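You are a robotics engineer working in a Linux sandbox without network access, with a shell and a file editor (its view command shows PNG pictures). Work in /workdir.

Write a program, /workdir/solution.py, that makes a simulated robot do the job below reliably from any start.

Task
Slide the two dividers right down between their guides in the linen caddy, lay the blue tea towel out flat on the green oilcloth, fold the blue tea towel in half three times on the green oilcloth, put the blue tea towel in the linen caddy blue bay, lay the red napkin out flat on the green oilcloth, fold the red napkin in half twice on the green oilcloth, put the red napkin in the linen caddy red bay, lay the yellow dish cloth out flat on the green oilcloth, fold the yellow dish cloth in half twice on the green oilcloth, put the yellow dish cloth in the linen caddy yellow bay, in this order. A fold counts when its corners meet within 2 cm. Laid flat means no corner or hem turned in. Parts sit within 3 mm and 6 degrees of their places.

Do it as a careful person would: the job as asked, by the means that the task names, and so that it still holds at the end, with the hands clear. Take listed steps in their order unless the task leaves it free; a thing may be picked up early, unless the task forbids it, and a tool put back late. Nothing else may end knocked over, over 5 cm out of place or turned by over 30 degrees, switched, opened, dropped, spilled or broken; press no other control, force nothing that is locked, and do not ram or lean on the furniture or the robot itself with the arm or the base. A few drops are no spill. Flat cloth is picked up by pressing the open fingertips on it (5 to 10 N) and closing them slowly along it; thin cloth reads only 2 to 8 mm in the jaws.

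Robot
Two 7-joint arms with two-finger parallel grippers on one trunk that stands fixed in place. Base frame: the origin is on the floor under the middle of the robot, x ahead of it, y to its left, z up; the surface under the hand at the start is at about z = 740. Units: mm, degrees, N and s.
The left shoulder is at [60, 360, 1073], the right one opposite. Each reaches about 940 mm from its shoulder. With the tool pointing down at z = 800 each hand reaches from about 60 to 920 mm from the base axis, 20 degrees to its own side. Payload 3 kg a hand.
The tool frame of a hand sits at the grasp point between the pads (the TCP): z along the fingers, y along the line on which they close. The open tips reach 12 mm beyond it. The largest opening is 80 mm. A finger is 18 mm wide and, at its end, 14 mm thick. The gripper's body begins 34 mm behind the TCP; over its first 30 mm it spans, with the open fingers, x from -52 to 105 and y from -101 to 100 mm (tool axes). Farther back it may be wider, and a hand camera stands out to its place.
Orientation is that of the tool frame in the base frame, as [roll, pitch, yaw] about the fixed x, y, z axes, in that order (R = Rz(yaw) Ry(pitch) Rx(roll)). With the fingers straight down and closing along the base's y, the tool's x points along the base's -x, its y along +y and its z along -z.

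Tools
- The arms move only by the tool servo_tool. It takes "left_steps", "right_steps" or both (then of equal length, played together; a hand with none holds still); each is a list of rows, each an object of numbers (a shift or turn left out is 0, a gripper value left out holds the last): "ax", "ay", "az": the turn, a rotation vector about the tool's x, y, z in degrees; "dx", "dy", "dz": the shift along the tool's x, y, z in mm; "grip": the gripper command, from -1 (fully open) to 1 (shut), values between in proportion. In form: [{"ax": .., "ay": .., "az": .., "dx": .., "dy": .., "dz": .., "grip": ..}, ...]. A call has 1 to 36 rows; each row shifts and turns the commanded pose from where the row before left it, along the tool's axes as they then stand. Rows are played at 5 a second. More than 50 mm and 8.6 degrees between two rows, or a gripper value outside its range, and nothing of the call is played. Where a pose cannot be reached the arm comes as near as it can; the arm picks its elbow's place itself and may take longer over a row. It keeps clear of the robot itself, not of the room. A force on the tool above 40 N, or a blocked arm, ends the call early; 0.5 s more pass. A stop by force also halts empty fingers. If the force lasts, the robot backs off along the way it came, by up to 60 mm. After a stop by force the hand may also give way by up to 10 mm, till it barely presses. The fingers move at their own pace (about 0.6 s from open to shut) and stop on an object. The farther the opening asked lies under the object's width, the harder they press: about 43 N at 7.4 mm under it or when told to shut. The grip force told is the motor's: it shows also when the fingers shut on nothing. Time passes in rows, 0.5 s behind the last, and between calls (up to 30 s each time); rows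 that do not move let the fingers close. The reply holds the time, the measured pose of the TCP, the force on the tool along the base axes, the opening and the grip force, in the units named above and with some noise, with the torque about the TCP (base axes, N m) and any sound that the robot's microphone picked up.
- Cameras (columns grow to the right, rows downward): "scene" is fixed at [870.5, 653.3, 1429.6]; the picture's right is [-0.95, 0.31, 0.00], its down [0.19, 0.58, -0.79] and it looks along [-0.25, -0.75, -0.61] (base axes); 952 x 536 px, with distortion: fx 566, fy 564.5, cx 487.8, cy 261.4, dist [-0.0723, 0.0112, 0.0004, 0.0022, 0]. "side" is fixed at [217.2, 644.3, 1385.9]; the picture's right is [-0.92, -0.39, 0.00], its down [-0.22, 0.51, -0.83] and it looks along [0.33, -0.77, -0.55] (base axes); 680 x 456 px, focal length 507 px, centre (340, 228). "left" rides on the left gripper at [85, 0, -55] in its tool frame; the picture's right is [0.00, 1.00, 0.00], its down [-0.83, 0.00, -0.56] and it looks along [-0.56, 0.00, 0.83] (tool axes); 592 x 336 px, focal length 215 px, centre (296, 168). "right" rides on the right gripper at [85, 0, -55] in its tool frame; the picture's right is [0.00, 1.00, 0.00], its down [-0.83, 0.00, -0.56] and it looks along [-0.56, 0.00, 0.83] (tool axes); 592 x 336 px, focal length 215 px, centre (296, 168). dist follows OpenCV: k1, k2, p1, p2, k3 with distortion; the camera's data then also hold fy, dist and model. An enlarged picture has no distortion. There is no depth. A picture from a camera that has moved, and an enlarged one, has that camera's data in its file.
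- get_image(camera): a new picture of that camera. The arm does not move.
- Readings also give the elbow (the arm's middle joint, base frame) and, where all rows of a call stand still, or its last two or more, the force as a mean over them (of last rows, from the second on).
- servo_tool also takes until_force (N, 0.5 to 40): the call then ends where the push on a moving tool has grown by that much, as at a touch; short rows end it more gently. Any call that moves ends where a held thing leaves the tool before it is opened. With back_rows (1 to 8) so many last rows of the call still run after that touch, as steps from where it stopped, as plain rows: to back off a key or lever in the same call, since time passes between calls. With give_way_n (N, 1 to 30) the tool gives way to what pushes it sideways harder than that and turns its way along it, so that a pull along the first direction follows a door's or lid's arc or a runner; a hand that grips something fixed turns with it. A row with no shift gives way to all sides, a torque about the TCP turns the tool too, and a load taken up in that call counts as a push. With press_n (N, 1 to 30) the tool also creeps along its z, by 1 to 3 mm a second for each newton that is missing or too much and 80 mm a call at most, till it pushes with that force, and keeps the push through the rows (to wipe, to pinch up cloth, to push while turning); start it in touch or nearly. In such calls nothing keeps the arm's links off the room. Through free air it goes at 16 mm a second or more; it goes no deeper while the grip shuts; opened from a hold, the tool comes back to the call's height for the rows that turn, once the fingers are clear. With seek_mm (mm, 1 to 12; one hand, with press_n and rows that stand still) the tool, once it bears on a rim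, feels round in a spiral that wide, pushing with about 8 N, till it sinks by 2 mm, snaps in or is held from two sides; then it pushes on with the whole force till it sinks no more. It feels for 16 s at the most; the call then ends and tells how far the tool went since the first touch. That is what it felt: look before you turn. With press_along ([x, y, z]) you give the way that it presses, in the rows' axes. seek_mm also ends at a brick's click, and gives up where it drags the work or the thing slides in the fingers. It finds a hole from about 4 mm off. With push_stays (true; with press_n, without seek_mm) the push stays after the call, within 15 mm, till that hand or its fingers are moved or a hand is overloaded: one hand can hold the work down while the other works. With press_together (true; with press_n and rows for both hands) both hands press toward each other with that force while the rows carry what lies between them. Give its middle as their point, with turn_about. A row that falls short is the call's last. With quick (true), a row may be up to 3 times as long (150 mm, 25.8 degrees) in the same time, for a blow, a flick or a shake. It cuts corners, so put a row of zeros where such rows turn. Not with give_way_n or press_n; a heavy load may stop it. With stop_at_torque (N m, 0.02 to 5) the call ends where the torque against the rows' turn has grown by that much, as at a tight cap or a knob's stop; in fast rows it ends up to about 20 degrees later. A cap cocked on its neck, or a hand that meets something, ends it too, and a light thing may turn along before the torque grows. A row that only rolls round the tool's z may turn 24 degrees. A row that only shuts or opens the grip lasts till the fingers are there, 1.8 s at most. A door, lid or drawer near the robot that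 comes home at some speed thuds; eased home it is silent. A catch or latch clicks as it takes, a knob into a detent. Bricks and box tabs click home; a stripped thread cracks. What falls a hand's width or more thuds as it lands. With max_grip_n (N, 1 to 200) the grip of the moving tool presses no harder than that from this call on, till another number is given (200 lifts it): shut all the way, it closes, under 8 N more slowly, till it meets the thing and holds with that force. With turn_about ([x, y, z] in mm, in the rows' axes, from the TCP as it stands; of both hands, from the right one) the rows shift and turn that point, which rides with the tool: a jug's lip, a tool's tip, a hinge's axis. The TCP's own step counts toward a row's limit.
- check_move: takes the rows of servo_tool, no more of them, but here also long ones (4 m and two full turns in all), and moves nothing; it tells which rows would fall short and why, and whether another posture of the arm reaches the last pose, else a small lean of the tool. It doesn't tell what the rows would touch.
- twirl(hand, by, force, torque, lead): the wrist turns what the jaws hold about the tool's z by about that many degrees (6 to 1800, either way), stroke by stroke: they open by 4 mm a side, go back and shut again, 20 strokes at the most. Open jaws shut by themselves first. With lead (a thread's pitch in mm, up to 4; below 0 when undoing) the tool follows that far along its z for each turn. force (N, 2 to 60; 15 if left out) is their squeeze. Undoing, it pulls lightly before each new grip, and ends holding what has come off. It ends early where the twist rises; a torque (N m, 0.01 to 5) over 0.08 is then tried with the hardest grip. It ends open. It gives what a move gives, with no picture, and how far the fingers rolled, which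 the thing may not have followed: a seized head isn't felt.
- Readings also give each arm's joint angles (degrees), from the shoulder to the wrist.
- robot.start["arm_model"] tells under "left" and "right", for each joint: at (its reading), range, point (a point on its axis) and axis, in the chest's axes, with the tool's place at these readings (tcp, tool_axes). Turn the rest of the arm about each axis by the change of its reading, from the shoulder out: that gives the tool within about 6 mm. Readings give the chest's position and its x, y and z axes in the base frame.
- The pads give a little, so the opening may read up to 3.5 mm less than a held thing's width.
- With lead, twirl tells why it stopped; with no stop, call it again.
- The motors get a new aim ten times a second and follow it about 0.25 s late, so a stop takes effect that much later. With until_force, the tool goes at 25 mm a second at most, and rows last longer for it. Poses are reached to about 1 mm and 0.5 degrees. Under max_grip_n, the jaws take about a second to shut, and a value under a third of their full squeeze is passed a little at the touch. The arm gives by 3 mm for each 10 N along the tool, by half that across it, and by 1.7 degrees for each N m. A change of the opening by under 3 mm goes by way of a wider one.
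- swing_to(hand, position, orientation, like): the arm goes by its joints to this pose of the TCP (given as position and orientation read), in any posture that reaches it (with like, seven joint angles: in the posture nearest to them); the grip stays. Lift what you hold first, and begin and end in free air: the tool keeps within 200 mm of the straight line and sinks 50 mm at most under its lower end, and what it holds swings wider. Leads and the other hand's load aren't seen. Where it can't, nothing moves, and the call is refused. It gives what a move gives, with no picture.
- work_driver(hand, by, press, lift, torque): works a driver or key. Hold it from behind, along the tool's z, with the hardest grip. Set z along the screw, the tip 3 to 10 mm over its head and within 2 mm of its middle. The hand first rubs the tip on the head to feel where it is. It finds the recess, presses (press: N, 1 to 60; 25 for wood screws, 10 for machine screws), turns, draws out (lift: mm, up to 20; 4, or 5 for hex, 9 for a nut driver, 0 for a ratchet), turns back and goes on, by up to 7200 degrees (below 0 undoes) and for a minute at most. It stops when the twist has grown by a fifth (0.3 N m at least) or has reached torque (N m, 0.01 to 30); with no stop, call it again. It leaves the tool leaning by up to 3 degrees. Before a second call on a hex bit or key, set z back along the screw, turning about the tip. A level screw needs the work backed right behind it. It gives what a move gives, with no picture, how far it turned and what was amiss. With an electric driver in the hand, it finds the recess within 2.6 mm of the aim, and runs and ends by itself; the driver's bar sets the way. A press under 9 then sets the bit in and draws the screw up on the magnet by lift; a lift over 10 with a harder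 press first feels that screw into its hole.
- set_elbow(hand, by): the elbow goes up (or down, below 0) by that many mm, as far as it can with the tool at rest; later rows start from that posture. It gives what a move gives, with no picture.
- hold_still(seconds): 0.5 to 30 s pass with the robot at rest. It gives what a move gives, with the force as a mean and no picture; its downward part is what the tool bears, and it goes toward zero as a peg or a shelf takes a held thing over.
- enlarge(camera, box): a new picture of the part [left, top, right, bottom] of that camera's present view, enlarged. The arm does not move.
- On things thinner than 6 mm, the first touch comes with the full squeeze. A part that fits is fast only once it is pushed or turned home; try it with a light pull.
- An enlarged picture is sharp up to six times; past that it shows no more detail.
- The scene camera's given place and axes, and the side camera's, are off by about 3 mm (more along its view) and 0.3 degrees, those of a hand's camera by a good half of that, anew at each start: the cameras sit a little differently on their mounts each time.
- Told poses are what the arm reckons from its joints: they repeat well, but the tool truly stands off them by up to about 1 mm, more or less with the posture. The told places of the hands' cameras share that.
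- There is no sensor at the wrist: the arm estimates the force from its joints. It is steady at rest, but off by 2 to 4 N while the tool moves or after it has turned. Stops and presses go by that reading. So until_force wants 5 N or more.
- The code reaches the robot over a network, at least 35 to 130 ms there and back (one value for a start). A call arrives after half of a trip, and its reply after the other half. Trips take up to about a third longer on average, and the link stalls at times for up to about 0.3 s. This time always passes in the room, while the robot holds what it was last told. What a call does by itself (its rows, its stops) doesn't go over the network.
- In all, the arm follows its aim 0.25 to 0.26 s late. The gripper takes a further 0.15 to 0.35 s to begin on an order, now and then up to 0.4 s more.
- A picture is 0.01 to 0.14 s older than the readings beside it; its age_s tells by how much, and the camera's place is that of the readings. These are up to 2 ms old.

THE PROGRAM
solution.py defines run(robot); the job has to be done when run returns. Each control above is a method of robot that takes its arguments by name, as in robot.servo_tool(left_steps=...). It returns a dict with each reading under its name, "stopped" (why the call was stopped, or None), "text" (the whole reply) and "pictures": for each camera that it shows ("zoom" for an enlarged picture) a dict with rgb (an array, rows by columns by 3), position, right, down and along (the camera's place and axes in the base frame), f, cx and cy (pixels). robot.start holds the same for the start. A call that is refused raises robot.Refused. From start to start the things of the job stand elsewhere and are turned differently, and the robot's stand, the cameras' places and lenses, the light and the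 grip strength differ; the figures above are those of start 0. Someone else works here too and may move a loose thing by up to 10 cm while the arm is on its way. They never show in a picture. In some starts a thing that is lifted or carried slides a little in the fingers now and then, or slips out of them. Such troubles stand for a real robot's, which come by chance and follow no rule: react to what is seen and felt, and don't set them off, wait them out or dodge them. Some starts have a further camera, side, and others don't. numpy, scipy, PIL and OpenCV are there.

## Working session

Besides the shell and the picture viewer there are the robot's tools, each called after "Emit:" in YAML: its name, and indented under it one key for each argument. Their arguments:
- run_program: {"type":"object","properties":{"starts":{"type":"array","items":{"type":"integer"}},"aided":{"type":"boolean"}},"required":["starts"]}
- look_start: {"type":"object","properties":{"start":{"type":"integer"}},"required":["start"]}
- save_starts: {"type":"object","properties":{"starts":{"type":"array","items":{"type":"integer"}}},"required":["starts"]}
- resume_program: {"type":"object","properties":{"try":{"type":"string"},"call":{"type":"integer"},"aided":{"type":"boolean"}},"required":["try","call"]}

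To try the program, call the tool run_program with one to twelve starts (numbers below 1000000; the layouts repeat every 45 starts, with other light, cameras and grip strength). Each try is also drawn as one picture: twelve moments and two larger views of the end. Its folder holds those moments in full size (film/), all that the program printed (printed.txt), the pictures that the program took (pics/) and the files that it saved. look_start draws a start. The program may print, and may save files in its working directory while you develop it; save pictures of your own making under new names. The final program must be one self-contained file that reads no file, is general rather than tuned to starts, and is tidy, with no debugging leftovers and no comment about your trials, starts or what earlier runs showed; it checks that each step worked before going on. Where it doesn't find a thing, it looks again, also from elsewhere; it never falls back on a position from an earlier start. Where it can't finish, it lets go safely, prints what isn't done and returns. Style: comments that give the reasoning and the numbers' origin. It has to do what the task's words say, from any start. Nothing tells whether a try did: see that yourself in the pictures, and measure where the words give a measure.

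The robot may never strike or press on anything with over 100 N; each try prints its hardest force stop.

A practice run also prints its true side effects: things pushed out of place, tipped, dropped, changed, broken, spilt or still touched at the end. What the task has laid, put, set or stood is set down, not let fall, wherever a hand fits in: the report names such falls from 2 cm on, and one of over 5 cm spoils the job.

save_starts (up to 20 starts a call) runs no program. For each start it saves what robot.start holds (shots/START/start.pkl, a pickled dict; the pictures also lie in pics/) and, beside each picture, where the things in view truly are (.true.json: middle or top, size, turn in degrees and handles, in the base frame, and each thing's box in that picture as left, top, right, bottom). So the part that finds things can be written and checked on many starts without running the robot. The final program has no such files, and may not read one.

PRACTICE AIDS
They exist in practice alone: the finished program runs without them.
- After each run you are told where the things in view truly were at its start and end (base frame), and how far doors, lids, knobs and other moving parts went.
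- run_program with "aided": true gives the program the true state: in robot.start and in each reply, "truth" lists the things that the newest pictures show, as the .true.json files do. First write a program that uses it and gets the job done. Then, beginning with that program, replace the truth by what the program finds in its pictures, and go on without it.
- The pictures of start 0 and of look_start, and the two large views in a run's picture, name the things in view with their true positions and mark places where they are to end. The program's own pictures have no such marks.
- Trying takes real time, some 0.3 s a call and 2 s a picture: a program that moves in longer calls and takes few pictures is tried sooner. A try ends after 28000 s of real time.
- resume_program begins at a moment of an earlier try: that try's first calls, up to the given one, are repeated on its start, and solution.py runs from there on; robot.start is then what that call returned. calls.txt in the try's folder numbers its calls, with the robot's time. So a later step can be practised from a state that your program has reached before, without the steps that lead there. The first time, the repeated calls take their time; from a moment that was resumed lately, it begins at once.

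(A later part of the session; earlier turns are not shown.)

```bash
cd /workdir && wc -l src/*.py && grep -h "excess" runs/068_*/log.txt | head -60
```

```text
   116 src/10_head.py
   201 src/20_arms.py
   139 src/30_vision.py
   171 src/40_shape.py
   261 src/50_bench.py
   445 src/52_caddy.py
   242 src/55_pinch.py
   409 src/60_spread.py
   255 src/65_fold.py
    24 src/80_job.py
  2263 total
[369 t=570 r=1161] excess [-3.8 14.5  8.3 -3.4] [ 0.   0.  12.9  5.6]
[465 t=723 r=1501] excess [-0.5 -0.4  1.1 -1.5] [10.7  0.3  4.3  5.4]
[483 t=748 r=1557] excess [-3.4 17.2  4.5 15.2] [10.5  3.8  4.2  4.1]
[499 t=771 r=1619] excess [ 52.2  40.3 -19.7  55.2] [31.1 17.3  8.   4.8]
[621 t=965 r=2001] excess [ 1.9  1.6 -0.2 -0.2] [1.9 0.3 5.7 3.9]
[639 t=989 r=2047] excess [  7.6   1.7   1.8 -14. ] [ 2.5 13.6  7.7  2.8]
[654 t=1010 r=2095] excess [-27.5  48.  -60.4  63.9] [22.5 16.   4.1  3.2]
[432 t=652 r=1204] excess [-4.1  0.4  6.9  0.4] [0.  0.7 7.3 5.8]
[447 t=672 r=1254] excess [  1.1 -15.3   6.   16.9] [15.9  0.4  5.3  3.4]
[569 t=862 r=1650] excess [6.5 0.4 2.  1.1] [3.3 1.6 3.2 4.9]
[584 t=883 r=1697] excess [-2.3 11.5  6.1 15.9] [6.  1.6 1.6 5.7]
[151 t=233 r=424] excess [-0.4 -2.4  2.5 -1. ] [0.  0.5 2.9 3.7]
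[170 t=260 r=476] excess [12.6  2.3  5.9 23.3] [13.1  4.6  2.8  7.5]
[186 t=284 r=528] excess [-20.7  45.9 -28.9  50.5] [14.9  3.   4.5  4.2]
[370 t=577 r=1140] excess [-1.2 -2.   2.9 -2.5] [0.  0.  4.8 6. ]
[389 t=603 r=1192] excess [14.8 -1.4  3.9 19.7] [21.7  5.   1.6  5.8]
[426 t=659 r=1291] excess [-32.2  36.4 -33.1  63.6] [19.3  2.7  3.6  8.4]
[618 t=968 r=1960] excess [ 3.4 -0.4 -0.5 -1.3] [0.5 2.1 4.5 4.8]
[637 t=994 r=2005] excess [ 6.1 -4.2  3.  10.1] [13.2  0.9  3.2  3.4]
[654 t=1019 r=2053] excess [-42.9  42.3 -39.2  53.8] [7.9 1.7 5.1 7.6]
[218 t=343 r=639] excess [ 0.4  1.7  0.2 -0.4] [0.1 1.2 5.7 5. ]
[237 t=369 r=690] excess [-0.6 17.7  2.8 20.1] [6.4 6.3 5.2 4. ]
[254 t=394 r=739] excess [-25.3  45.6 -23.6  59. ] [14.9  7.8  7.5  5. ]
[402 t=645 r=1245] excess [3.7 0.9 4.8 0.6] [1.5 2.3 4.  6.3]
[421 t=672 r=1301] excess [ 1.1 18.3  4.7 18.7] [4.8 8.4 3.  4.8]
[438 t=698 r=1363] excess [-17.2  53.6 -25.7  59.5] [11.6 17.6  5.9  4.4]
[380 t=558 r=951] excess [-0.3  2.3  7.3  1.9] [0.4 0.  8.2 3.5]
[440 t=641 r=1092] excess [ -2.2 -15.8   2.3  -1.5] [9.4 0.  2.8 5.6]
[594 t=878 r=1628] excess [-5.1 -0.7  7.1 -1.4] [0.  0.6 4.9 3.4]
[610 t=899 r=1668] excess [-3.5  1.8 -1.2  7.3] [3.  2.1 4.4 6.8]
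[187 t=285 r=485] excess [ 4.8 -0.9  5.4 -2.2] [0.4 0.8 4.7 4.1]
[205 t=310 r=539] excess [ 5.4  5.   8.7 12.4] [7.  2.1 2.8 7.7]
[221 t=335 r=593] excess [-33.1  42.2 -28.2  51.5] [8.1 1.9 4.5 4.3]
[160 t=245 r=451] excess [4.7 1.  0.7 0.8] [1.2 0.  2.5 6. ]
[178 t=270 r=504] excess [ 3.4 18.9 10.6  5.3] [3.9 7.1 3.3 5.8]
[193 t=292 r=553] excess [ 74.2  49.2 -23.8  64.5] [36.8 24.1  2.7  6.3]
[360 t=559 r=1028] excess [4.1 0.7 2.2 1. ] [3.2 0.  2.2 6. ]
[378 t=584 r=1082] excess [ 3.9 10.7 12.8 19.9] [12.4  1.1  2.9  7. ]
[415 t=639 r=1182] excess [-18.1  44.1 -26.   58.6] [21.1  5.3  3.5  5.5]
[222 t=336 r=545] excess [ 1.5 -1.5  1.1 -0.5] [1.5 0.  3.4 5.2]
[241 t=361 r=593] excess [ 8.1  4.8 10.1  6.1] [8.5 7.3 2.6 6. ]
[257 t=385 r=642] excess [-29.9  45.3 -35.9  54.2] [7.4 4.  5.3 5. ]
[395 t=597 r=1043] excess [ 0.7  0.3 -0.4 -1.6] [1.3 0.  4.4 5.9]
[414 t=622 r=1095] excess [ 9.1  8.9  7.8 12.5] [12.   0.9  3.8  3.1]
[430 t=646 r=1151] excess [-39.7  46.  -21.6  48.5] [3.6 0.  6.2 6.3]
[616 t=942 r=1787] excess [-1.2  0.9  0.8 -1. ] [2.2 0.  3.6 5.6]
[635 t=967 r=1839] excess [3.1 1.1 8.2 9.1] [12.5  0.   4.   3.8]
[651 t=991 r=1891] excess [-39.   48.8 -37.4  59.6] [15.4 12.2  6.2  5.7]
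```

```bash
cd /workdir && cat src/10_head.py src/20_arms.py
```

```text
import itertools
import math
from collections import namedtuple

import cv2
import numpy as np
from scipy import ndimage, optimize
from scipy.spatial.transform import Rotation

HANDS = ("left", "right")
OTHER = {"left": "right", "right": "left"}
SIDE = {"left": 1.0, "right": -1.0}         # the sign of y on each hand's own side
UP = np.array([0.0, 0.0, 1.0])

TABLE = 740.0                               # height of the table top, as given
TOUCH = TABLE + 12.0                        # height of the TCP with the finger tips on the table
FLOOR = TABLE + 6.0                         # of the caddy, and of the slots in the dividers' stand
GIVE = 0.3                                  # mm that an arm gives for each newton along the tool
LAYER = 2.0                                 # what one layer of cloth reads in the jaws


class Trouble(Exception):
    """A step did not go as planned; the caller tries again or gives up."""


def vec(*values):
    return np.array(values, float)


def unit(v):
    return v / max(np.linalg.norm(v), 1e-9)


def dist(a, b):
    return float(np.linalg.norm(np.asarray(a, float) - b))


def heading(v):
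    return math.degrees(math.atan2(v[1], v[0]))


def toward(angle):
    return vec(math.cos(math.radians(angle)), math.sin(math.radians(angle)))


def left_of(v):
    return vec(-v[1], v[0])


def turned(v, angle):
    cos, sin = toward(angle)
    return cos * v + sin * left_of(v)


def wrap(angle, about=0.0, period=360.0):
    return (angle - about + period / 2) % period - period / 2 + about


def at(xy, z):
    return vec(xy[0], xy[1], z)


def eased(share):
    return share * share * (3.0 - 2.0 * share)


def tilt(lean):
    """The rotation that swings downward fingers toward the level direction `lean` (degrees)."""
    return cv2.Rodrigues(np.radians([lean[1], -lean[0], 0.0]))[0]


class Stance:
    """A pose with the fingers down, in numbers that can be blended without losing whole turns.
    The jaws close across the heading `yaw`, and the hand's camera sits opposite to it."""

    def __init__(self, spot, yaw=0.0, lean=(0.0, 0.0)):
        self.spot, self.yaw, self.lean = np.asarray(spot, float), yaw, np.asarray(lean, float)
        cos, sin = toward(yaw)
        self.axes = tilt(self.lean) @ [[-cos, -sin, 0], [-sin, cos, 0], [0, 0, -1]]

    @staticmethod
    def of(spot, axes, about):
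        """The stance with these tool axes whose yaw is nearest to `about`."""
        lean = unit(axes[:2, 2]) * math.degrees(math.acos(min(1.0, -axes[2, 2])))
        return Stance(spot, wrap(heading(-tilt(lean).T @ axes[:, 0]), about), lean)

    @property
    def xy(self):
        return self.spot[:2]

    def carry(self, points):
        """Points of the tool frame in the base frame."""
        return self.spot + np.asarray(points) @ self.axes.T

    def moved(self, shift):
        return Stance(self.spot + np.r_[shift, 0.0][:3], self.yaw, self.lean)

    def drawn_back(self, distance):
        return self.moved(-distance * self.axes[:, 2])

    def level(self, z):
        return Stance(at(self.spot, z), self.yaw, self.lean)

    def blend(self, other, share):
        return Stance(self.spot + (other.spot - self.spot) * share,
                      self.yaw + (other.yaw - self.yaw) * share,
                      self.lean + (other.lean - self.lean) * share)

    def angle_to(self, other):
        return math.hypot(other.yaw - self.yaw, dist(other.lean, self.lean))


def each(stances, change):
    return {hand: change(stance) for hand, stance in stances.items()}


# ---------------------------------------------------------------------------------------------
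# The arms: what they can reach, what they would touch, and how they are moved
# ---------------------------------------------------------------------------------------------

SHOULDER = {"left": vec(60, 360, 1073), "right": vec(60, -360, 1073)}
# From robot.start["arm_model"]: the wrist's centre lies 207 mm behind the TCP and 88 mm off the
# tool's axis, and the elbow's range holds it between 201 and 719 mm from the shoulder.
WRIST_BACK, WRIST_OFF, FOLDED, STRETCHED = 207.0, 88.0, 220.0, 712.0
CAMERA_SEAT = vec(85, 0, -55)

# The hand as balls (x, y, z, radius in the tool frame) round the given outline of its body.
HAND_BALLS = np.array([[0, -68, -68, 38], [0, -24, -68, 38], [0, 24, -68, 38], [0, 68, -68, 38],
                       [82, 0, -60, 28], [45, 0, -85, 28], [-25, 0, -65, 31], [0, 0, -130, 56],
                       [-45, 40, -135, 42], [0, 0, -200, 58],
                       [0, 0, -255, 55], [0, 28, -12, 24], [0, -28, -12, 24]], float)
# The rim of the hand's underside, which begins 34 mm behind the TCP.
HAND_RIM = np.array([[x, y, -34] for x in (-32, 0, 32) for y in (-101, -50, 50, 101)]
                    + [[105, 22, -34], [105, -22, -34], [68, 0, -34], [-52, 0, -34]], float)


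def outward(hand, spot):
    return unit((spot[:2] - SHOULDER[hand][:2]))


def wrist_of(hand, stance):
    """Where the wrist's centre comes when it is swung toward the shoulder, as the arm holds it."""
    axis = stance.axes[:, 2]
    back = stance.spot - WRIST_BACK * axis
    home = SHOULDER[hand] - back
    return back + WRIST_OFF * unit(home - (home @ axis) * axis)


def span_of(hand, stance):
    return dist(wrist_of(hand, stance), SHOULDER[hand])


def roll_of(hand, stance):
    """The last joint's angle, roughly: 0 with the camera on the shoulder's side of the hand."""
    return SIDE[hand] * (stance.yaw - heading(outward(hand, stance.spot - WRIST_BACK * stance.axes[:, 2])))


def reaches(hand, stance, spare=0.0):
    """The last joint turns from -209 to 119 degrees; a swung elbow uses up some of that."""
    return FOLDED < span_of(hand, stance) < STRETCHED - spare and -170.0 < roll_of(hand, stance) < 100.0


def eased_reach(hand, stance, most=30.0):
    """The same place with the fingers leaning outward or inward as far as the arm needs it;
    a degree of lean moves the wrist by 3.6 mm."""
    lean = 0.0
    for _ in range(4):
        span = span_of(hand, Stance(stance.spot, stance.yaw, stance.lean + lean * outward(hand, stance.spot)))
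        lean = np.clip(lean + (span - np.clip(span, FOLDED + 25, STRETCHED - 12)) / 3.2, -most, most)
    return Stance(stance.spot, stance.yaw, stance.lean + lean * outward(hand, stance.spot))


def balls_of(hand, stance):
    """Hand, wrist and forearm as balls in the base frame."""
    wrist = wrist_of(hand, stance)
    inward = unit(SHOULDER[hand] - wrist)
    across = at(unit(-left_of(inward)), 0)
    forearm = unit(inward + 0.45 * UP)
    centres = [wrist, wrist + 75 * across, wrist - 30 * across, wrist + 100 * forearm + 55 * across,
               wrist + 100 * forearm, wrist + 200 * forearm]
    return np.vstack([stance.carry(HAND_BALLS[:, :3]), centres]), np.r_[HAND_BALLS[:, 3], 60, 52, 55, 45, 50, 62]


def room_between(stances):
    """The gap between the two arms."""
    (a, ra), (b, rb) = (balls_of(hand, stances[hand]) for hand in HANDS)
    return float((np.linalg.norm(a[:, None] - b[None], axis=2) - ra[:, None] - rb[None]).min())


class Arms:
    """Turns stances in the base frame into the rows of servo_tool and keeps the newest readings."""

    ROW = 0.2                               # seconds that a row lasts

    def __init__(self, robot):
        self.robot = robot
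        self.state = robot.start

    def call(self, tool, **arguments):
        try:
            reply = getattr(self.robot, tool)(**arguments)
        except self.robot.Refused as refusal:
            raise Trouble(f"{tool} was refused: {refusal}") from refusal
        if "left_position" in reply:
            self.state = reply
        dbg_call(self, tool, reply)                                                         #DBG
        return reply

    def stance(self, hand):
        spot = vec(*self.state[hand + "_position"])
        axes = Rotation.from_euler("xyz", self.state[hand + "_orientation"], degrees=True).as_matrix()
        return Stance.of(spot, axes, heading(outward(hand, spot)) + SIDE[hand] * self.state[hand + "_joint angles"][6])

    def stances(self, hands=HANDS):
        return {hand: self.stance(hand) for hand in hands}

    def gap(self, hand):
        return self.state[hand + "_finger_gap"]

    def loaded(self, hand):
        """The jaws squeeze, and something keeps them apart."""
        return self.state[hand + "_grasp_force"] > 5 and self.gap(hand) > 0.9

    def force(self, hand):                                                                  #DBG
        return vec(*self.state[hand + "_ft_force"])                                         #DBG

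    def play(self, tracks, gaps=None, **options):
        """Plays one stance a row for each hand; `gaps` holds one opening, or one for each row,
        for all hands or by hand. Returns why the call was stopped, or None."""
        count = len(next(iter(tracks.values())))
        gaps = gaps if isinstance(gaps, dict) else dict.fromkeys(tracks, gaps)
        last = self.stances(tracks)
        for first in range(0, count, 36):
            steps, quick = {}, False
            for hand, track in tracks.items():
                rows = steps[hand + "_steps"] = []
                for index in range(first, min(count, first + 36)):
                    back = last[hand].axes.T
                    shift = back @ (track[index].spot - last[hand].spot)
                    turn = Rotation.from_matrix(back @ track[index].axes).as_rotvec(degrees=True)
                    quick |= bool(np.linalg.norm(shift) > 49.5 or np.linalg.norm(turn) > 8.5)
                    rows.append(dict(zip(("dx", "dy", "dz", "ax", "ay", "az"), map(float, np.r_[shift, turn]))))
                    if gaps[hand] is not None:
                        rows[-1]["grip"] = float(1.0 - np.broadcast_to(gaps[hand], count)[index] / 40.0)
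                    last[hand] = track[index]
            reply = self.call("servo_tool", **steps, **options, **({"quick": True} if quick else {}))
            if reply["stopped"]:
                return reply["stopped"]
        return None

    def follow(self, tracks, gaps=None, **options):
        """As play, but refuses a way that brings the arms together, and minds a stop."""
        now = self.stances()
        room = min(room_between(now) - 2.0, 2.0)
        for stances in zip(*tracks.values()):
            if room_between({**now, **dict(zip(tracks, stances))}) < room:
                raise Trouble("the arms would meet")
        stopped = self.play(tracks, gaps, **options)
        if stopped:
            raise Trouble(stopped)
        if any(dist(self.stance(hand).spot, track[-1].spot) > 15 for hand, track in tracks.items()):
            say('SHORT', {h: (t[-1].spot, t[-1].yaw, t[-1].lean, self.stance(h).spot, self.state[h + '_joint angles']) for h, t in tracks.items()})   #DBG
            raise Trouble("an arm fell short")

    def route(self, legs):
        """Straight lines from the present stances; a leg is ({hand: stance}, speed)."""
        last = self.stances({hand for goal, _ in legs for hand in goal})
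        tracks = {hand: [] for hand in last}
        for goal, speed in legs:
            goal = {**last, **goal}
            seconds = max(max(dist(goal[hand].spot, last[hand].spot) / speed,
                              last[hand].angle_to(goal[hand]) / 75.0) for hand in last)
            count = max(1, math.ceil(seconds / self.ROW))
            for hand in last:
                tracks[hand] += [last[hand].blend(goal[hand], (row + 1) / count) for row in range(count)]
            last = goal
        return tracks

    def move(self, *goals, speed=500.0, gap=None):
        self.follow(self.route([(goal, speed) for goal in goals]), gap)

    def trace(self, curve, seconds, gaps=None):
        """Follows curve(0..1), which gives {hand: stance}, starting and ending gently."""
        now = self.stances()
        for count in range(max(2, round(seconds / self.ROW)), 60):
            stations = [curve(eased((row + 1) / count)) for row in range(count)]
            if all(dist(a[hand].spot, b[hand].spot) < 120 and a[hand].angle_to(b[hand]) < 17
                   for a, b in zip([now] + stations, stations) for hand in b):
                break
        self.follow({hand: [station[hand] for station in stations] for hand in stations[0]}, gaps)

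    def glide(self, goal, seconds):
        """A straight, gentle move, for hands that carry something."""
        start = self.stances(goal)
        self.trace(lambda share: {hand: start[hand].blend(goal[hand], share) for hand in goal}, seconds)

    def feel(self, hand, goal, force, speed=25.0):
        """Goes slowly toward a stance till something bears on the hand; returns how far it fell short."""
        self.play(self.route([({hand: goal}, speed)]), until_force=force)
        return dist(self.stance(hand).spot, goal.spot)

    def grip(self, hands, gaps, **options):
        """Works the jaws, one row for each opening, with the hands standing still."""
        return self.play({hand: [self.stance(hand)] * len(gaps) for hand in hands}, gaps, **options)

    def raise_elbow(self, hand):
        """Turns of the hand swing the elbow aside bit by bit, toward the wall or the other arm.
        With the third and fifth joints at zero it stands on top again."""
        joints = list(self.state[hand + "_joint angles"])
        if abs(joints[2]) > 14:
            stance = self.stance(hand)
            joints[0], joints[2], joints[4] = -SIDE[hand] * heading(outward(hand, stance.spot)), 0.0, 0.0
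            self.call("swing_to", hand=hand, position=list(map(float, stance.spot)), like=joints,
                      orientation=self.state[hand + "_orientation"])
            say('elbow', hand, self.state[hand + '_joint angles'])                           #DBG
```

```bash
cd /workdir && cat src/30_vision.py src/40_shape.py
```

```text
# ---------------------------------------------------------------------------------------------
# Pictures, and plans of the table made from them
# ---------------------------------------------------------------------------------------------

BLACK = np.float32([24, 22, 28])            # the cameras' raised black level, taken off before ratios


class Picture:
    """One picture with its camera; maps between pixels and the base frame."""

    def __init__(self, data, on_hand=True):
        self.rgb = data.get("rgb")
        self.position = np.asarray(data["position"], float)
        self.axes = np.array([data["right"], data["down"], data["along"]], float)
        self.focal = vec(data["f"], data.get("fy", data["f"]))
        self.centre = vec(data["cx"], data["cy"])
        self.distortion = data.get("dist")
        self.on_hand = on_hand

    def slopes(self, points):
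        local = (np.asarray(points) - self.position) @ self.axes.T
        return local[..., :2] / np.maximum(local[..., 2:], 1e-3)

    def pixels(self, points):
        slopes = self.slopes(points)
        if self.distortion is not None:
            k1, k2, p1, p2, k3 = self.distortion
            x, y = np.moveaxis(np.clip(slopes, -1.5, 1.5), -1, 0)
            r = x * x + y * y
            gain = 1 + r * (k1 + r * (k2 + r * k3))
            slopes = np.stack([x * gain + 2 * p1 * x * y + p2 * (r + 2 * x * x),
                               y * gain + 2 * p2 * x * y + p1 * (r + 2 * y * y)], -1)
        return slopes * self.focal + self.centre

    def on_level(self, pixels, z):
        """The places at that height which these pixels of an undistorted picture show."""
        rays = np.c_[(pixels - self.centre) / self.focal, np.ones(len(pixels))] @ self.axes
        return self.position[:2] + rays[:, :2] * (z - self.position[2]) / np.minimum(rays[:, 2:], -0.05)

    def silhouette(self, corners):
        """The pixels that a convex body with these corners covers."""
        outline = cv2.convexHull(np.int32(np.clip(self.pixels(corners) - 0.5, -1e4, 1e4) * 16))
        return cv2.fillConvexPoly(np.zeros(self.rgb.shape[:2], np.uint8), outline, 1, shift=4) > 0

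    def sample(self, points):
        """The colours at a 2-D array of points, and which of them are in view."""
        spots = np.clip(self.pixels(points) - 0.5, -1e4, 1e4).astype(np.float32)
        height, width = self.rgb.shape[:2]
        seen = (spots >= 1).all(-1) & (spots <= (width - 2, height - 2)).all(-1)
        if self.on_hand:
            # The open fingers stand in the lower part of a hand's picture, on both sides.
            across, below = np.moveaxis(self.slopes(points), -1, 0)
            seen &= (below < 0.25) | (np.abs(across) < 0.33)
        colours = cv2.remap(self.rgb.astype(np.float32), spots, None, cv2.INTER_LINEAR,
                            borderMode=cv2.BORDER_REPLICATE)
        return colours, seen


def block(middle, half, yaw=0.0, pitch=0.0, roll=0.0):
    """The corners of a box."""
    corners = np.array(list(itertools.product((-1, 1), repeat=3))) * half
    return middle + Rotation.from_euler("ZYX", (yaw, pitch, roll), degrees=True).apply(corners)


def hand_camera(stance):
    """The camera of a hand that stands so, by its given seat, without a picture."""
    right, down, along = np.array([[0, 1, 0], [-0.829, 0, -0.559], [-0.559, 0, 0.829]]) @ stance.axes.T
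    return Picture(dict(position=stance.carry(CAMERA_SEAT), right=right, down=down, along=along,
                        f=215.0, cx=296.0, cy=168.0))


def viewpoint(xy, height, yaw=0.0, pitch=23.0):
    """The stance that puts a hand's camera so high over a place. At a pitch of 23 degrees the
    picture's part that is free of the fingers reaches equally far ahead and behind."""
    stance = Stance(at(xy, TABLE + height), yaw, -pitch * toward(yaw))
    return stance.moved(-stance.axes @ CAMERA_SEAT)


class Grid:
    """A raster over the table: rows run along x, columns along y."""

    def __init__(self, centre, half, cell=1.0):
        self.cell = cell
        self.origin = np.asarray(centre[:2], float) - half
        self.shape = tuple(int(round(2 * h / cell)) + 1 for h in half)
        self.xy = self.origin + cell * np.moveaxis(np.indices(self.shape), 0, -1)

    def points(self, z):
        return np.dstack([self.xy, np.full(self.shape, float(z))])

    def corners(self, z):
        return self.points(z)[[0, 0, -1, -1], [0, -1, -1, 0]]

    def cells(self, xy):
        return (np.asarray(xy) - self.origin) / self.cell

    def read(self, raster, xy):
        index = np.moveaxis(self.cells(xy), -1, 0)
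        return ndimage.map_coordinates(raster, index.reshape(2, -1), order=1, mode="nearest",
                                       output=float).reshape(index.shape[1:])

    def outline(self, mask):
        """The longest outer contour of a mask, anticlockwise seen from above."""
        contours, _ = cv2.findContours(mask.astype(np.uint8), cv2.RETR_EXTERNAL, cv2.CHAIN_APPROX_NONE)
        ring = self.origin + self.cell * max(contours, key=cv2.contourArea)[:, 0, ::-1]
        return ring if cv2.contourArea(ring.astype(np.float32), True) > 0 else ring[::-1]


def tint(colours):
    """log(red / green) and log(blue / green): these hold under shadow and exposure."""
    logs = np.log(np.maximum(colours - BLACK, 4.0))
    return logs[..., [0, 2]] - logs[..., 1:2]


def disc(radius):
    return cv2.getStructuringElement(cv2.MORPH_ELLIPSE, (2 * radius + 1, 2 * radius + 1))


def opened(mask, radius):
    return cv2.morphologyEx(mask.astype(np.uint8), cv2.MORPH_OPEN, disc(radius)) > 0


def closed(mask, radius):
    return cv2.morphologyEx(mask.astype(np.uint8), cv2.MORPH_CLOSE, disc(radius)) > 0


def grown(mask, radius):
    return cv2.dilate(mask.astype(np.uint8), disc(radius)) > 0


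def largest(mask):
    """The largest connected part of a mask, with its holes filled."""
    labels, count = ndimage.label(mask)
    if count == 0:
        return mask
    return ndimage.binary_fill_holes(labels == 1 + np.argmax(np.bincount(labels.ravel())[1:]))


# ---------------------------------------------------------------------------------------------
# What the outline of a cloth tells
# ---------------------------------------------------------------------------------------------

# ways: the directions of its two edges, away from it; runs: how far each stays straight;
# blunt: how far the outline stays behind the point where those edges would meet.
Vertex = namedtuple("Vertex", "xy angle ways runs blunt index")


def evenly(ring):
    """A closed outline, lightly smoothed, with a point at every millimetre."""
    ring = ndimage.gaussian_filter1d(ring, 1.2, axis=0, mode="wrap")
    ring = np.vstack([ring, ring[:1]])
    way = np.r_[0, np.cumsum(np.linalg.norm(np.diff(ring, axis=0), axis=1))]
    steps = np.arange(0, way[-1], 1.0)
    return np.stack([np.interp(steps, way, ring[:, 0]), np.interp(steps, way, ring[:, 1])], -1)


def line_through(points):
    """The middle of the points and their direction, from the first toward the last."""
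    middle = points.mean(0)
    way = np.linalg.svd(points - middle, full_matrices=False)[2][0]
    return middle, way * np.sign(way @ (points[-1] - points[0]) + 1e-9)


def straight_run(points):
    """How many of the points keep close to their chord; a hem waves by 2 to 3 mm."""
    for count in range(16, len(points), 4):
        chord = unit(points[count] - points[0])
        if np.abs((points[:count] - points[0]) @ left_of(chord)).max() > 2.5 + 0.012 * count:
            return count - 4
    return len(points)


def vertices_of(ring):
    """The convex corners of an anticlockwise outline."""
    ahead, behind = np.roll(ring, -16, 0) - ring, ring - np.roll(ring, 16, 0)
    turn = wrap(np.degrees(np.arctan2(*ahead.T[::-1]) - np.arctan2(*behind.T[::-1])))
    found = []
    for index in np.flatnonzero((turn > 28) & (turn == ndimage.maximum_filter1d(turn, 33, mode="wrap"))):
        lines, runs = [], []
        for sense in (1, -1):
            points = ring[(index + sense * np.arange(6, min(520, len(ring) // 2))) % len(ring)]
            run = straight_run(points)
            lines.append(line_through(points[:int(np.clip(run - 6, 12, 70))]))
            runs.append(run + 3)
        (p, u), (q, v) = lines
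        angle = math.degrees(math.acos(np.clip(u @ v, -1, 1)))
        meet = p + u * ((q - p) @ left_of(v)) / (u @ left_of(v)) if 25 < angle < 165 else ring[index]
        blunt = np.linalg.norm(ring[np.arange(index - 12, index + 13) % len(ring)] - meet, axis=1).min()
        found.append(Vertex(meet if blunt < 6 else ring[index], angle, (u, v), runs, blunt, index))
    return found


def inward(vertex):
    """The bisector, into the cloth; the first edge runs anticlockwise, with the cloth on its left."""
    return toward(heading(vertex.ways[0]) + vertex.angle / 2)


def squareness(vertex):
    """From 0 to 1: how much this looks like one of the cloth's own corners, lying free."""
    return float(np.clip(1.6 - abs(vertex.angle - 90) / 9, 0, 1) * np.clip(2.0 - vertex.blunt / 4, 0, 1)
                 * np.clip((min(vertex.runs) - 12) / 36, 0, 1))


# A place to pinch: a point of the outline, the way from it into the cloth, by how many degrees
# the jaws may close off that way, how far in the outer finger's face is set, and their opening.
Hold = namedtuple("Hold", "xy inward slack tail jaws")
JAWS = 44.0                                 # a narrower pinch misses, a wider one leaves a longer crease
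TAIL = 12.0                                 # nearly all of the outer finger's tip is on the cloth
# Two places to spread a cloth by; hem: the length of the side whose ends they are, if they are.
Pair = namedtuple("Pair", "worth holds hem")


def tip_hold(vertex):
    return Hold(vertex.xy, inward(vertex), 60, TAIL, JAWS)


def hem_hold(ring, vertex, edge, way, along=13.0):
    """Across an edge that leaves a vertex by `way`; a whole finger's width lies on the cloth."""
    point = ring[np.linalg.norm(ring - vertex.xy - way * along, axis=1).argmin()]
    return Hold(point, left_of(way) * (1, -1)[edge], 20, TAIL, JAWS)


def pairs_of(ring, vertices, cloth, last_holds):
    """The pairs worth trying. Hung from two neighbouring corners, a cloth falls open. Hung from a
    corner and any other point, it lies folded once, along a line through that corner, and one of
    that corner's hems then shows in full in the outline, with a right angle at its other end.
    So the best bet is a straight edge as long as a side that ends in a right angle. The edge
    between the last holds is a fold, and what trailed farthest behind them is a corner."""
    behind = {v.index: 0.0 for v in vertices}
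    if len(last_holds) == 2:
        depths = [abs((v.xy - last_holds[0]) @ left_of(unit(last_holds[1] - last_holds[0]))) for v in vertices]
        behind = {v.index: depth / max(max(depths), 100.0) for v, depth in zip(vertices, depths)}
    pairs = []
    for u, v in itertools.permutations(vertices, 2):
        length, way = dist(u.xy, v.xy), unit(v.xy - u.xy)
        if length < 170:
            continue
        stretch = ring[np.arange(u.index + 30, u.index + max((v.index - u.index) % len(ring) - 30, 31)) % len(ring)]
        straight = np.clip(2.0 - np.abs((stretch - u.xy) @ left_of(way)).max() / (8 + 0.03 * length), 0, 1)
        side = cloth.width if length < 1.05 * cloth.width else cloth.length
        square = sorted([squareness(u) * (u.ways[0] @ way > 0.95), squareness(v) * (v.ways[1] @ way < -0.95)])
        trailing = max(behind[u.index], behind[v.index])
        stale = len(last_holds) == 2 and trailing < 0.3
        if straight > 0 and length < 1.05 * side and not stale:
            whole = length > 0.84 * side
            sure = min(1.0, 0.2 + 0.55 * square[1] + 0.15 * square[0] + 0.4 * trailing ** 2) * straight
            gain = (1.0 if whole else 0.85 * length / side) * (1.0 if side == cloth.length else 0.8)
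            holds = [hem_hold(ring, end, edge, sense * way) if end.angle > 72 and whole else tip_hold(end)
                     for edge, (end, sense) in enumerate(((u, 1), (v, -1)))]
            pairs.append(Pair(0.3 + 0.7 * sure * gain, holds, side if whole else None))
        if u.index < v.index:
            # Held by opposite corners, a square lies doubled with no corner free to take.
            doubles = cloth.length == cloth.width and length > 1.25 * cloth.width
            worth = 0.2 + 0.08 * (squareness(u) + squareness(v)) + 0.2 * length / cloth.length + 0.1 * trailing
            pairs.append(Pair(worth - 0.2 * doubles - 0.3 * stale, [tip_hold(u), tip_hold(v)], None))
    for u, v in itertools.permutations(vertices, 2):
        for edge in (0, 1):
            if squareness(u) > 0.4 and u.runs[edge] > 85 and dist(u.xy, v.xy) > 1.15 * cloth.width:
                pairs.append(Pair(0.48 + 0.05 * squareness(v), [hem_hold(ring, u, edge, u.ways[edge], 70), tip_hold(v)], None))
    return pairs


FAR, LEFT, NEAR, RIGHT = range(4)


class Frame:
    """The four straight sides that an outline would have without its dents. Corner k lies
    between the sides k - 1 and k; side 0 is the far one, then come left, near and right."""

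    def __init__(self, ring):
        centre, size, angle = cv2.minAreaRect(ring.astype(np.float32))
        self.ring = ring
        self.normals, self.offsets = [], []
        for side in range(4):
            normal = toward(wrap(angle, 0, 90) + 90 * side)
            depth, along = ((ring - centre) @ np.array([normal, left_of(normal)]).T).T
            chosen = (depth > 0.5 * depth.max()) & (np.abs(along) < 0.8 * along.max())
            slope, offset = 0.0, depth.max()
            for slack in (12, 6, 3, 3):
                if chosen.sum() > 12:
                    slope, offset = np.polyfit(along[chosen], depth[chosen], 1)
                chosen &= depth > offset + slope * along - slack
            self.normals.append(unit(normal - slope * left_of(normal)))
            self.offsets.append(self.normals[-1] @ (centre + offset * normal))
        self.corners = np.array([np.linalg.solve([self.normals[k - 1], self.normals[k]],
                                                 [self.offsets[k - 1], self.offsets[k]]) for k in range(4)])
        self.centre = self.corners.mean(0)
        self.lengths = np.linalg.norm(np.roll(self.corners, -1, 0) - self.corners, axis=1)

    def missing(self, points):
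        """How far the outline stays inside these points of the frame."""
        contour = self.ring.astype(np.float32)
        return np.array([max(0.0, -cv2.pointPolygonTest(contour, tuple(map(float, p)), True)) for p in points])

    def along(self, side, shares):
        first, second = self.corners[side], self.corners[(side + 1) % 4]
        return first + np.outer(shares, second - first)

    def dent(self, side):
        """The deepest dent in a side, away from its corners, and where it is."""
        points = self.along(side, np.linspace(0.15, 0.85, 15))
        depths = self.missing(points)
        return depths.max(), points[depths.argmax()]

    @property
    def skew(self):
        return abs(dist(*self.corners[::2]) - dist(*self.corners[1::2]))
```

```bash
cd /workdir && cat src/50_bench.py
```

```text
# ---------------------------------------------------------------------------------------------
# The table: where the oilcloth and the cloths are, and where the hands may go
# ---------------------------------------------------------------------------------------------

# Sizes as the cloths measure in a picture when they lie flat.
Cloth = namedtuple("Cloth", "name colour length width folds")
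CLOTHS = (Cloth("blue tea towel", "blue", 414.0, 294.0, 3),
          Cloth("red napkin", "red", 291.0, 291.0, 2),
          Cloth("yellow dish cloth", "yellow", 255.0, 255.0, 2))

# A bay by its painted floor: the middle, the direction of the caddy's length, and its size that way.
Bay = namedtuple("Bay", "centre way length")
PAINT_HALF, STRIP, RIM = 86.2, 18.0, 15.0   # half a paint's width; bare wood between paints and round them
# Where an upright divider stands, or is to stand; it runs along `yaw`.
Plate = namedtuple("Plate", "xy yaw")


def in_bay(bay, xy, margin=0.0):
    offsets = np.abs((xy - bay.centre) @ np.array([bay.way, left_of(bay.way)]).T)
    return (offsets < vec(bay.length / 2, PAINT_HALF) + margin).all(-1)


def green(tints):
    """Only the oilcloth has less red and less blue than green, in any light."""
    return (tints[..., 0] < -0.08) & (tints[..., 1] < -0.05)


def dyed(tints, on_green):
    """Which cloth each cell shows, by its tint against the oilcloth's. Wood reads about
    (0.42, 0), so on the bare table red and yellow have to stand out further."""
    red, blue = np.moveaxis(tints, -1, 0)
    return {"blue": (blue > 0.18) & (red < 0.36),
            "red": (red > np.where(on_green, 0.45, 0.7)) & (blue > -0.05),
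            "yellow": (red > 0.2) & (red < 0.62) & (blue < np.where(on_green, 0.05, -0.15))}


def painted(tints):
    """Which bay's floor each cell shows. The caddy's wood reads about (0.55, -0.3), and the yellow
    paint (0.45, -0.58)."""
    red, blue = np.moveaxis(tints, -1, 0)
    return {**dyed(tints, False), "yellow": (red > 0.25) & (blue < -0.87 * red)}


class Sight:
    """One cloth as it lies: its outline, where other cloths are, and how far each place is from
    anything else."""

    def __init__(self, grid, mask, views, others, barred):
        self.grid, self.mask, self.views, self.others = grid, mask, views, grid.xy[others]
        self.area = float(mask.sum()) * grid.cell ** 2
        self.ring = evenly(grid.outline(mask))
        self.vertices = vertices_of(self.ring)
        self.clearance = ndimage.distance_transform_edt(~(others | barred)) * grid.cell

    def parallax(self, corners):
        """By how much the cameras disagree on what is missing at these corners: by under 2.5 mm
        where the cloth lies down, by more where a corner stands up."""
        missing = []
        for view in self.views:
            frame = Frame(evenly(self.grid.outline(largest(view))))
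            nearest = [np.linalg.norm(frame.corners - corner, axis=1).argmin() for corner in corners]
            missing.append(frame.missing(frame.corners[nearest]))
        D.opt['stands'] = np.ptp(missing, axis=0)                                           #DBG
        return np.ptp(missing, axis=0)

    def room(self, points):
        return self.grid.read(self.clearance, np.atleast_2d(points)).min()


class Bench:
    CRUISE = TOUCH + 100.0                  # the hand's underside clears everything on the table
    HIGH_EDGE = TABLE + 58.0                # the dividers stand 52 mm over the table

    def __init__(self, robot):
        self.arms = Arms(robot)
        self.middle = self.half = None      # of the oilcloth
        self.table_edge = None              # the x at which the table begins
        self.bays = {}                      # by colour
        self.stand = None                   # the middle of the dividers' stand
        self.white = {}                     # the oilcloth's tint in each hand's camera

    def zoom(self, hand, points):
        """A picture from a hand's camera, enlarged to the part that holds these points, if any."""
        if points is None:
            return Picture(self.arms.call("get_image", camera=hand)["pictures"][hand])
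        pixels = hand_camera(self.arms.stance(hand)).pixels(points)
        box = np.r_[np.clip(pixels.min(0), 0, (560, 316)), np.clip(pixels.max(0), (32, 20), (592, 336))]
        reply = self.arms.call("enlarge", camera=hand, box=[int(edge) for edge in box])
        return Picture(reply["pictures"]["zoom"])

    def find_oilcloth(self):
        """Looks from high over the middle of the arms' reach, then again from over what it found."""
        guesses = [vec(520, 0), vec(520, -180), vec(660, 0), vec(400, 0), vec(520, 180)]
        for _ in range(8):
            guess = guesses.pop(0)
            self.arms.move({hand: eased_reach(hand, viewpoint(guess + (0, SIDE[hand] * 190), 490))
                            for hand in HANDS}, gap=80)
            grid = Grid(guess, (330, 460), 1.5)
            pictures = {hand: self.zoom(hand, grid.corners(TABLE)) for hand in HANDS}
            tints, mask = {}, np.zeros(grid.shape, bool)
            for hand, picture in pictures.items():
                colours, seen = picture.sample(grid.points(TABLE))
                tints[hand] = tint(cv2.GaussianBlur(colours, (0, 0), 1.0))
                tints[hand][~seen] = 0.0
                mask |= green(tints[hand])
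            mask = opened(mask, 3)
            if mask.sum() * grid.cell ** 2 > 4e4:
                low, high = np.percentile(grid.xy[mask & largest(mask)], (0.5, 99.5), axis=0)
                middle, half = (low + high) / 2, (high - low) / 2 + 1.5
                if abs(middle[0] - guess[0]) < 25 and abs(middle[1] - guess[1]) < 120:
                    self.middle, self.half = middle, half
                    self.white = {hand: np.median(t[mask & green(t)], axis=0) for hand, t in tints.items()}
                    # The table begins where the colour changes most in front of the oilcloth.
                    front = Grid(middle - (half[0] + 22, 0), (16, 180))
                    profile = np.median(pictures["right"].sample(front.points(TABLE))[0], axis=1)
                    self.table_edge = front.xy[np.abs(np.gradient(profile, axis=0)).sum(1).argmax(), 0, 0]
                    return
                guesses.insert(0, middle)
            if not guesses:
                break
        raise Trouble("the oilcloth was not found")

    def find_bays(self, colours=("blue", "yellow", "red")):
        """Finds empty bays by their paint, from above."""
        beside = self.middle - (0, self.half[1] + 120)
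        guesses = [beside + shift for shift in ((60, 0), (60, 70), (-40, 0), (170, 0))]
        if self.bays:
            guesses.insert(0, np.mean([self.bays[colour].centre for colour in colours], axis=0))
        for _ in range(8):
            guess = guesses.pop(0)
            self.arms.move({"right": eased_reach("right", viewpoint(guess, 300, 90))})
            self.arms.raise_elbow("right")
            grid = Grid(guess, (340, 150))
            picture = self.zoom("right", grid.corners(FLOOR))
            snap('k', picture.rgb)                                                          #DBG
            samples, seen = picture.sample(grid.points(FLOOR))
            masks = painted(tint(cv2.GaussianBlur(samples, (0, 0), 1.0)) - self.white["right"])
            seen &= (np.abs(grid.xy - self.middle) > self.half).any(-1) & (grid.xy[..., 0] > self.table_edge)
            found, sound = {}, 0
            for colour in colours:
                mask = largest(opened(masks[colour] & seen, 8))
                if mask.sum() > 3000:
                    centre, size, angle = cv2.minAreaRect(grid.xy[mask].astype(np.float32))
                    way = toward(wrap(angle, 0, 90))
                    length, width = (np.ptp(grid.xy[mask] @ axis) for axis in (way, left_of(way)))
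                    found[colour] = Bay(vec(*centre), way, length)
                    sound += abs(width - 2 * PAINT_HALF) < 12 and mask.sum() > 0.6 * length * width
                    say('bay', colour, vec(*centre), round(heading(way), 2), round(length, 1), round(width, 1), round(mask.sum() / length / width, 2))   #DBG
            if found:
                middle = np.mean([bay.centre for bay in found.values()], axis=0)
                if sound == len(colours) and dist(middle, guess) < 50:
                    if len(colours) == 1:
                        shift = middle - self.bays[colours[0]].centre
                        self.bays = each(self.bays, lambda bay: bay._replace(centre=bay.centre + shift))
                    self.bays.update(found)
                    return
                if dist(middle, guess) > 20:
                    guesses.insert(0, middle)
            if not guesses:
                break
        raise Trouble("the caddy was not found")

    def slots(self):
        """The dividers' places, between the bays, the nearer one first."""
        bays = sorted(self.bays.values(), key=lambda bay: bay.centre[0])
        way = unit(bays[-1].centre - bays[0].centre)
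        return [Plate((a.centre + b.centre + way * (a.length - b.length) / 2) / 2, heading(way) + 90)
                for a, b in zip(bays, bays[1:])]

    def in_caddy(self, xy, margin=0.0):
        return np.any([in_bay(bay, xy, RIM + margin) for bay in self.bays.values()], axis=0)

    @property
    def caddy_edge(self):
        """The y at which the caddy begins."""
        return max(bay.centre[1] + abs(bay.way[1]) * bay.length / 2 for bay in self.bays.values()) + PAINT_HALF + RIM + 1

    def lookout(self, hand):
        """Where a hand waits, with all of the oilcloth in its camera's view."""
        return eased_reach(hand, viewpoint(self.middle + (0, SIDE[hand] * 190), 450))

    def aside(self, hand):
        """Where a hand leaves the whole oilcloth to the other; the right one has a wall beside it."""
        return viewpoint(self.middle + (-30, 380 if hand == "left" else -320), 480)

    def withdraw(self):
        """Both hands rise, open and go to their lookouts; if they hinder each other, they part first."""
        for attempt in range(4):
            now = self.arms.stances()
            apart = unit(now["left"].xy - now["right"].xy) * 25.0 * attempt
            legs = [{hand: eased_reach(hand, stance.moved(SIDE[hand] * apart).level(max(stance.spot[2], self.CRUISE)))
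                     for hand, stance in now.items()}]
            goal = {hand: self.lookout(hand) for hand in HANDS}
            if attempt:
                legs += [{hand: goal[hand]} for hand in (HANDS if attempt % 2 else HANDS[::-1])]
            if all(dist(now[hand].spot, goal[hand].spot) < 5 and self.arms.gap(hand) > 75 for hand in HANDS):
                break
            try:
                tracks = self.arms.route([(leg, 550.0) for leg in legs + [goal]])
                low = [any(track[row].spot[2] < self.CRUISE - 1 for track in tracks.values())
                       for row in range(len(tracks["left"]))]
                self.arms.follow(tracks, np.where(low, max(map(self.arms.gap, HANDS)), 80).clip(0, 80))
                break
            except Trouble as trouble:
                say('WITHDRAW', trouble)                                                    #DBG
                if attempt == 3:
                    raise trouble
        for hand in HANDS:
            self.arms.raise_elbow(hand)

    def see(self, cloth, hands=HANDS, centre=None, height=TABLE + 2.0):
        """The cloth as these hands' cameras see it from where they are, or None. What stands up
        from the table is seen displaced, each camera its own way; only what all see is kept."""
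        grid = Grid(self.middle if centre is None else centre, (250, 290))
        offset = grid.xy - self.middle
        on_green = (np.abs(offset) < self.half - 3).all(-1)
        # The table ends 15 mm before the oilcloth; the stand's corners lie 67 mm from its middle.
        barred = (grid.xy[..., 1] < self.caddy_edge) | (offset[..., 0] < -self.half[0] - 22)
        near_stand = np.linalg.norm(grid.xy - self.stand, axis=-1) < 67
        views, others = [], np.zeros(grid.shape, bool)
        plans = []                                                                          #DBG
        for hand in hands:
            colours, seen = self.zoom(hand, grid.corners(TABLE)).sample(grid.points(height))
            plans.append(colours.clip(0, 255).astype(np.uint8))                             #DBG
            masks = dyed(tint(cv2.GaussianBlur(colours, (0, 0), 0.8)) - self.white[hand], on_green & ~near_stand)
            views.append(closed(opened(masks.pop(cloth.colour) & seen & ~barred, 1), 2))
            for mask in masks.values():
                others |= opened(mask & seen, 3)
        mine = largest(np.all(views, axis=0))
        if mine.sum() < 0.06 * cloth.length * cloth.width:
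            return None
        sight = Sight(grid, mine, views, others & ~(grown(mine, 6) | barred | near_stand), barred | near_stand)
        dbg_sight(self, cloth, sight, plans)                                                #DBG
        return sight

    def look(self, cloth):
        self.withdraw()
        return self.see(cloth)

    def astray_in_caddy(self, cloth):
        """Where the cloth shows in and round the caddy, apart from its own bay, whose paint has its colour."""
        bay = self.bays[cloth.colour]
        self.arms.move({"right": eased_reach("right", viewpoint(bay.centre + (0, 10), 340, 90))}, gap=80)
        self.arms.raise_elbow("right")
        grid = Grid(bay.centre + (0, 20), (230, 150))
        picture = self.zoom("right", grid.corners(FLOOR + 40))
        snap('b', picture.rgb)                                                              #DBG
        colours, seen = picture.sample(grid.points(FLOOR + 40))
        seen &= (grid.xy[..., 0] > self.table_edge + 25) & ~in_bay(bay, grid.xy, 6)
        return grid, opened(painted(tint(cv2.GaussianBlur(colours, (0, 0), 1.0)) - self.white["right"])[cloth.colour] & seen, 4)

    def floor_under(self, points):
        """How low the body of a hand may come at these points."""
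        over_caddy = (points[:, 1] < self.caddy_edge + 8) & (points[:, 0] > self.table_edge + 20)
        return np.where(over_caddy, self.HIGH_EDGE, TABLE + 18)

    def fits(self, hand, stance):
        """In reach, with the hand's body clear of the table and of the caddy."""
        rim = stance.carry(HAND_RIM)
        return reaches(hand, stance) and (rim[:, 2] > self.floor_under(rim)).all()
```

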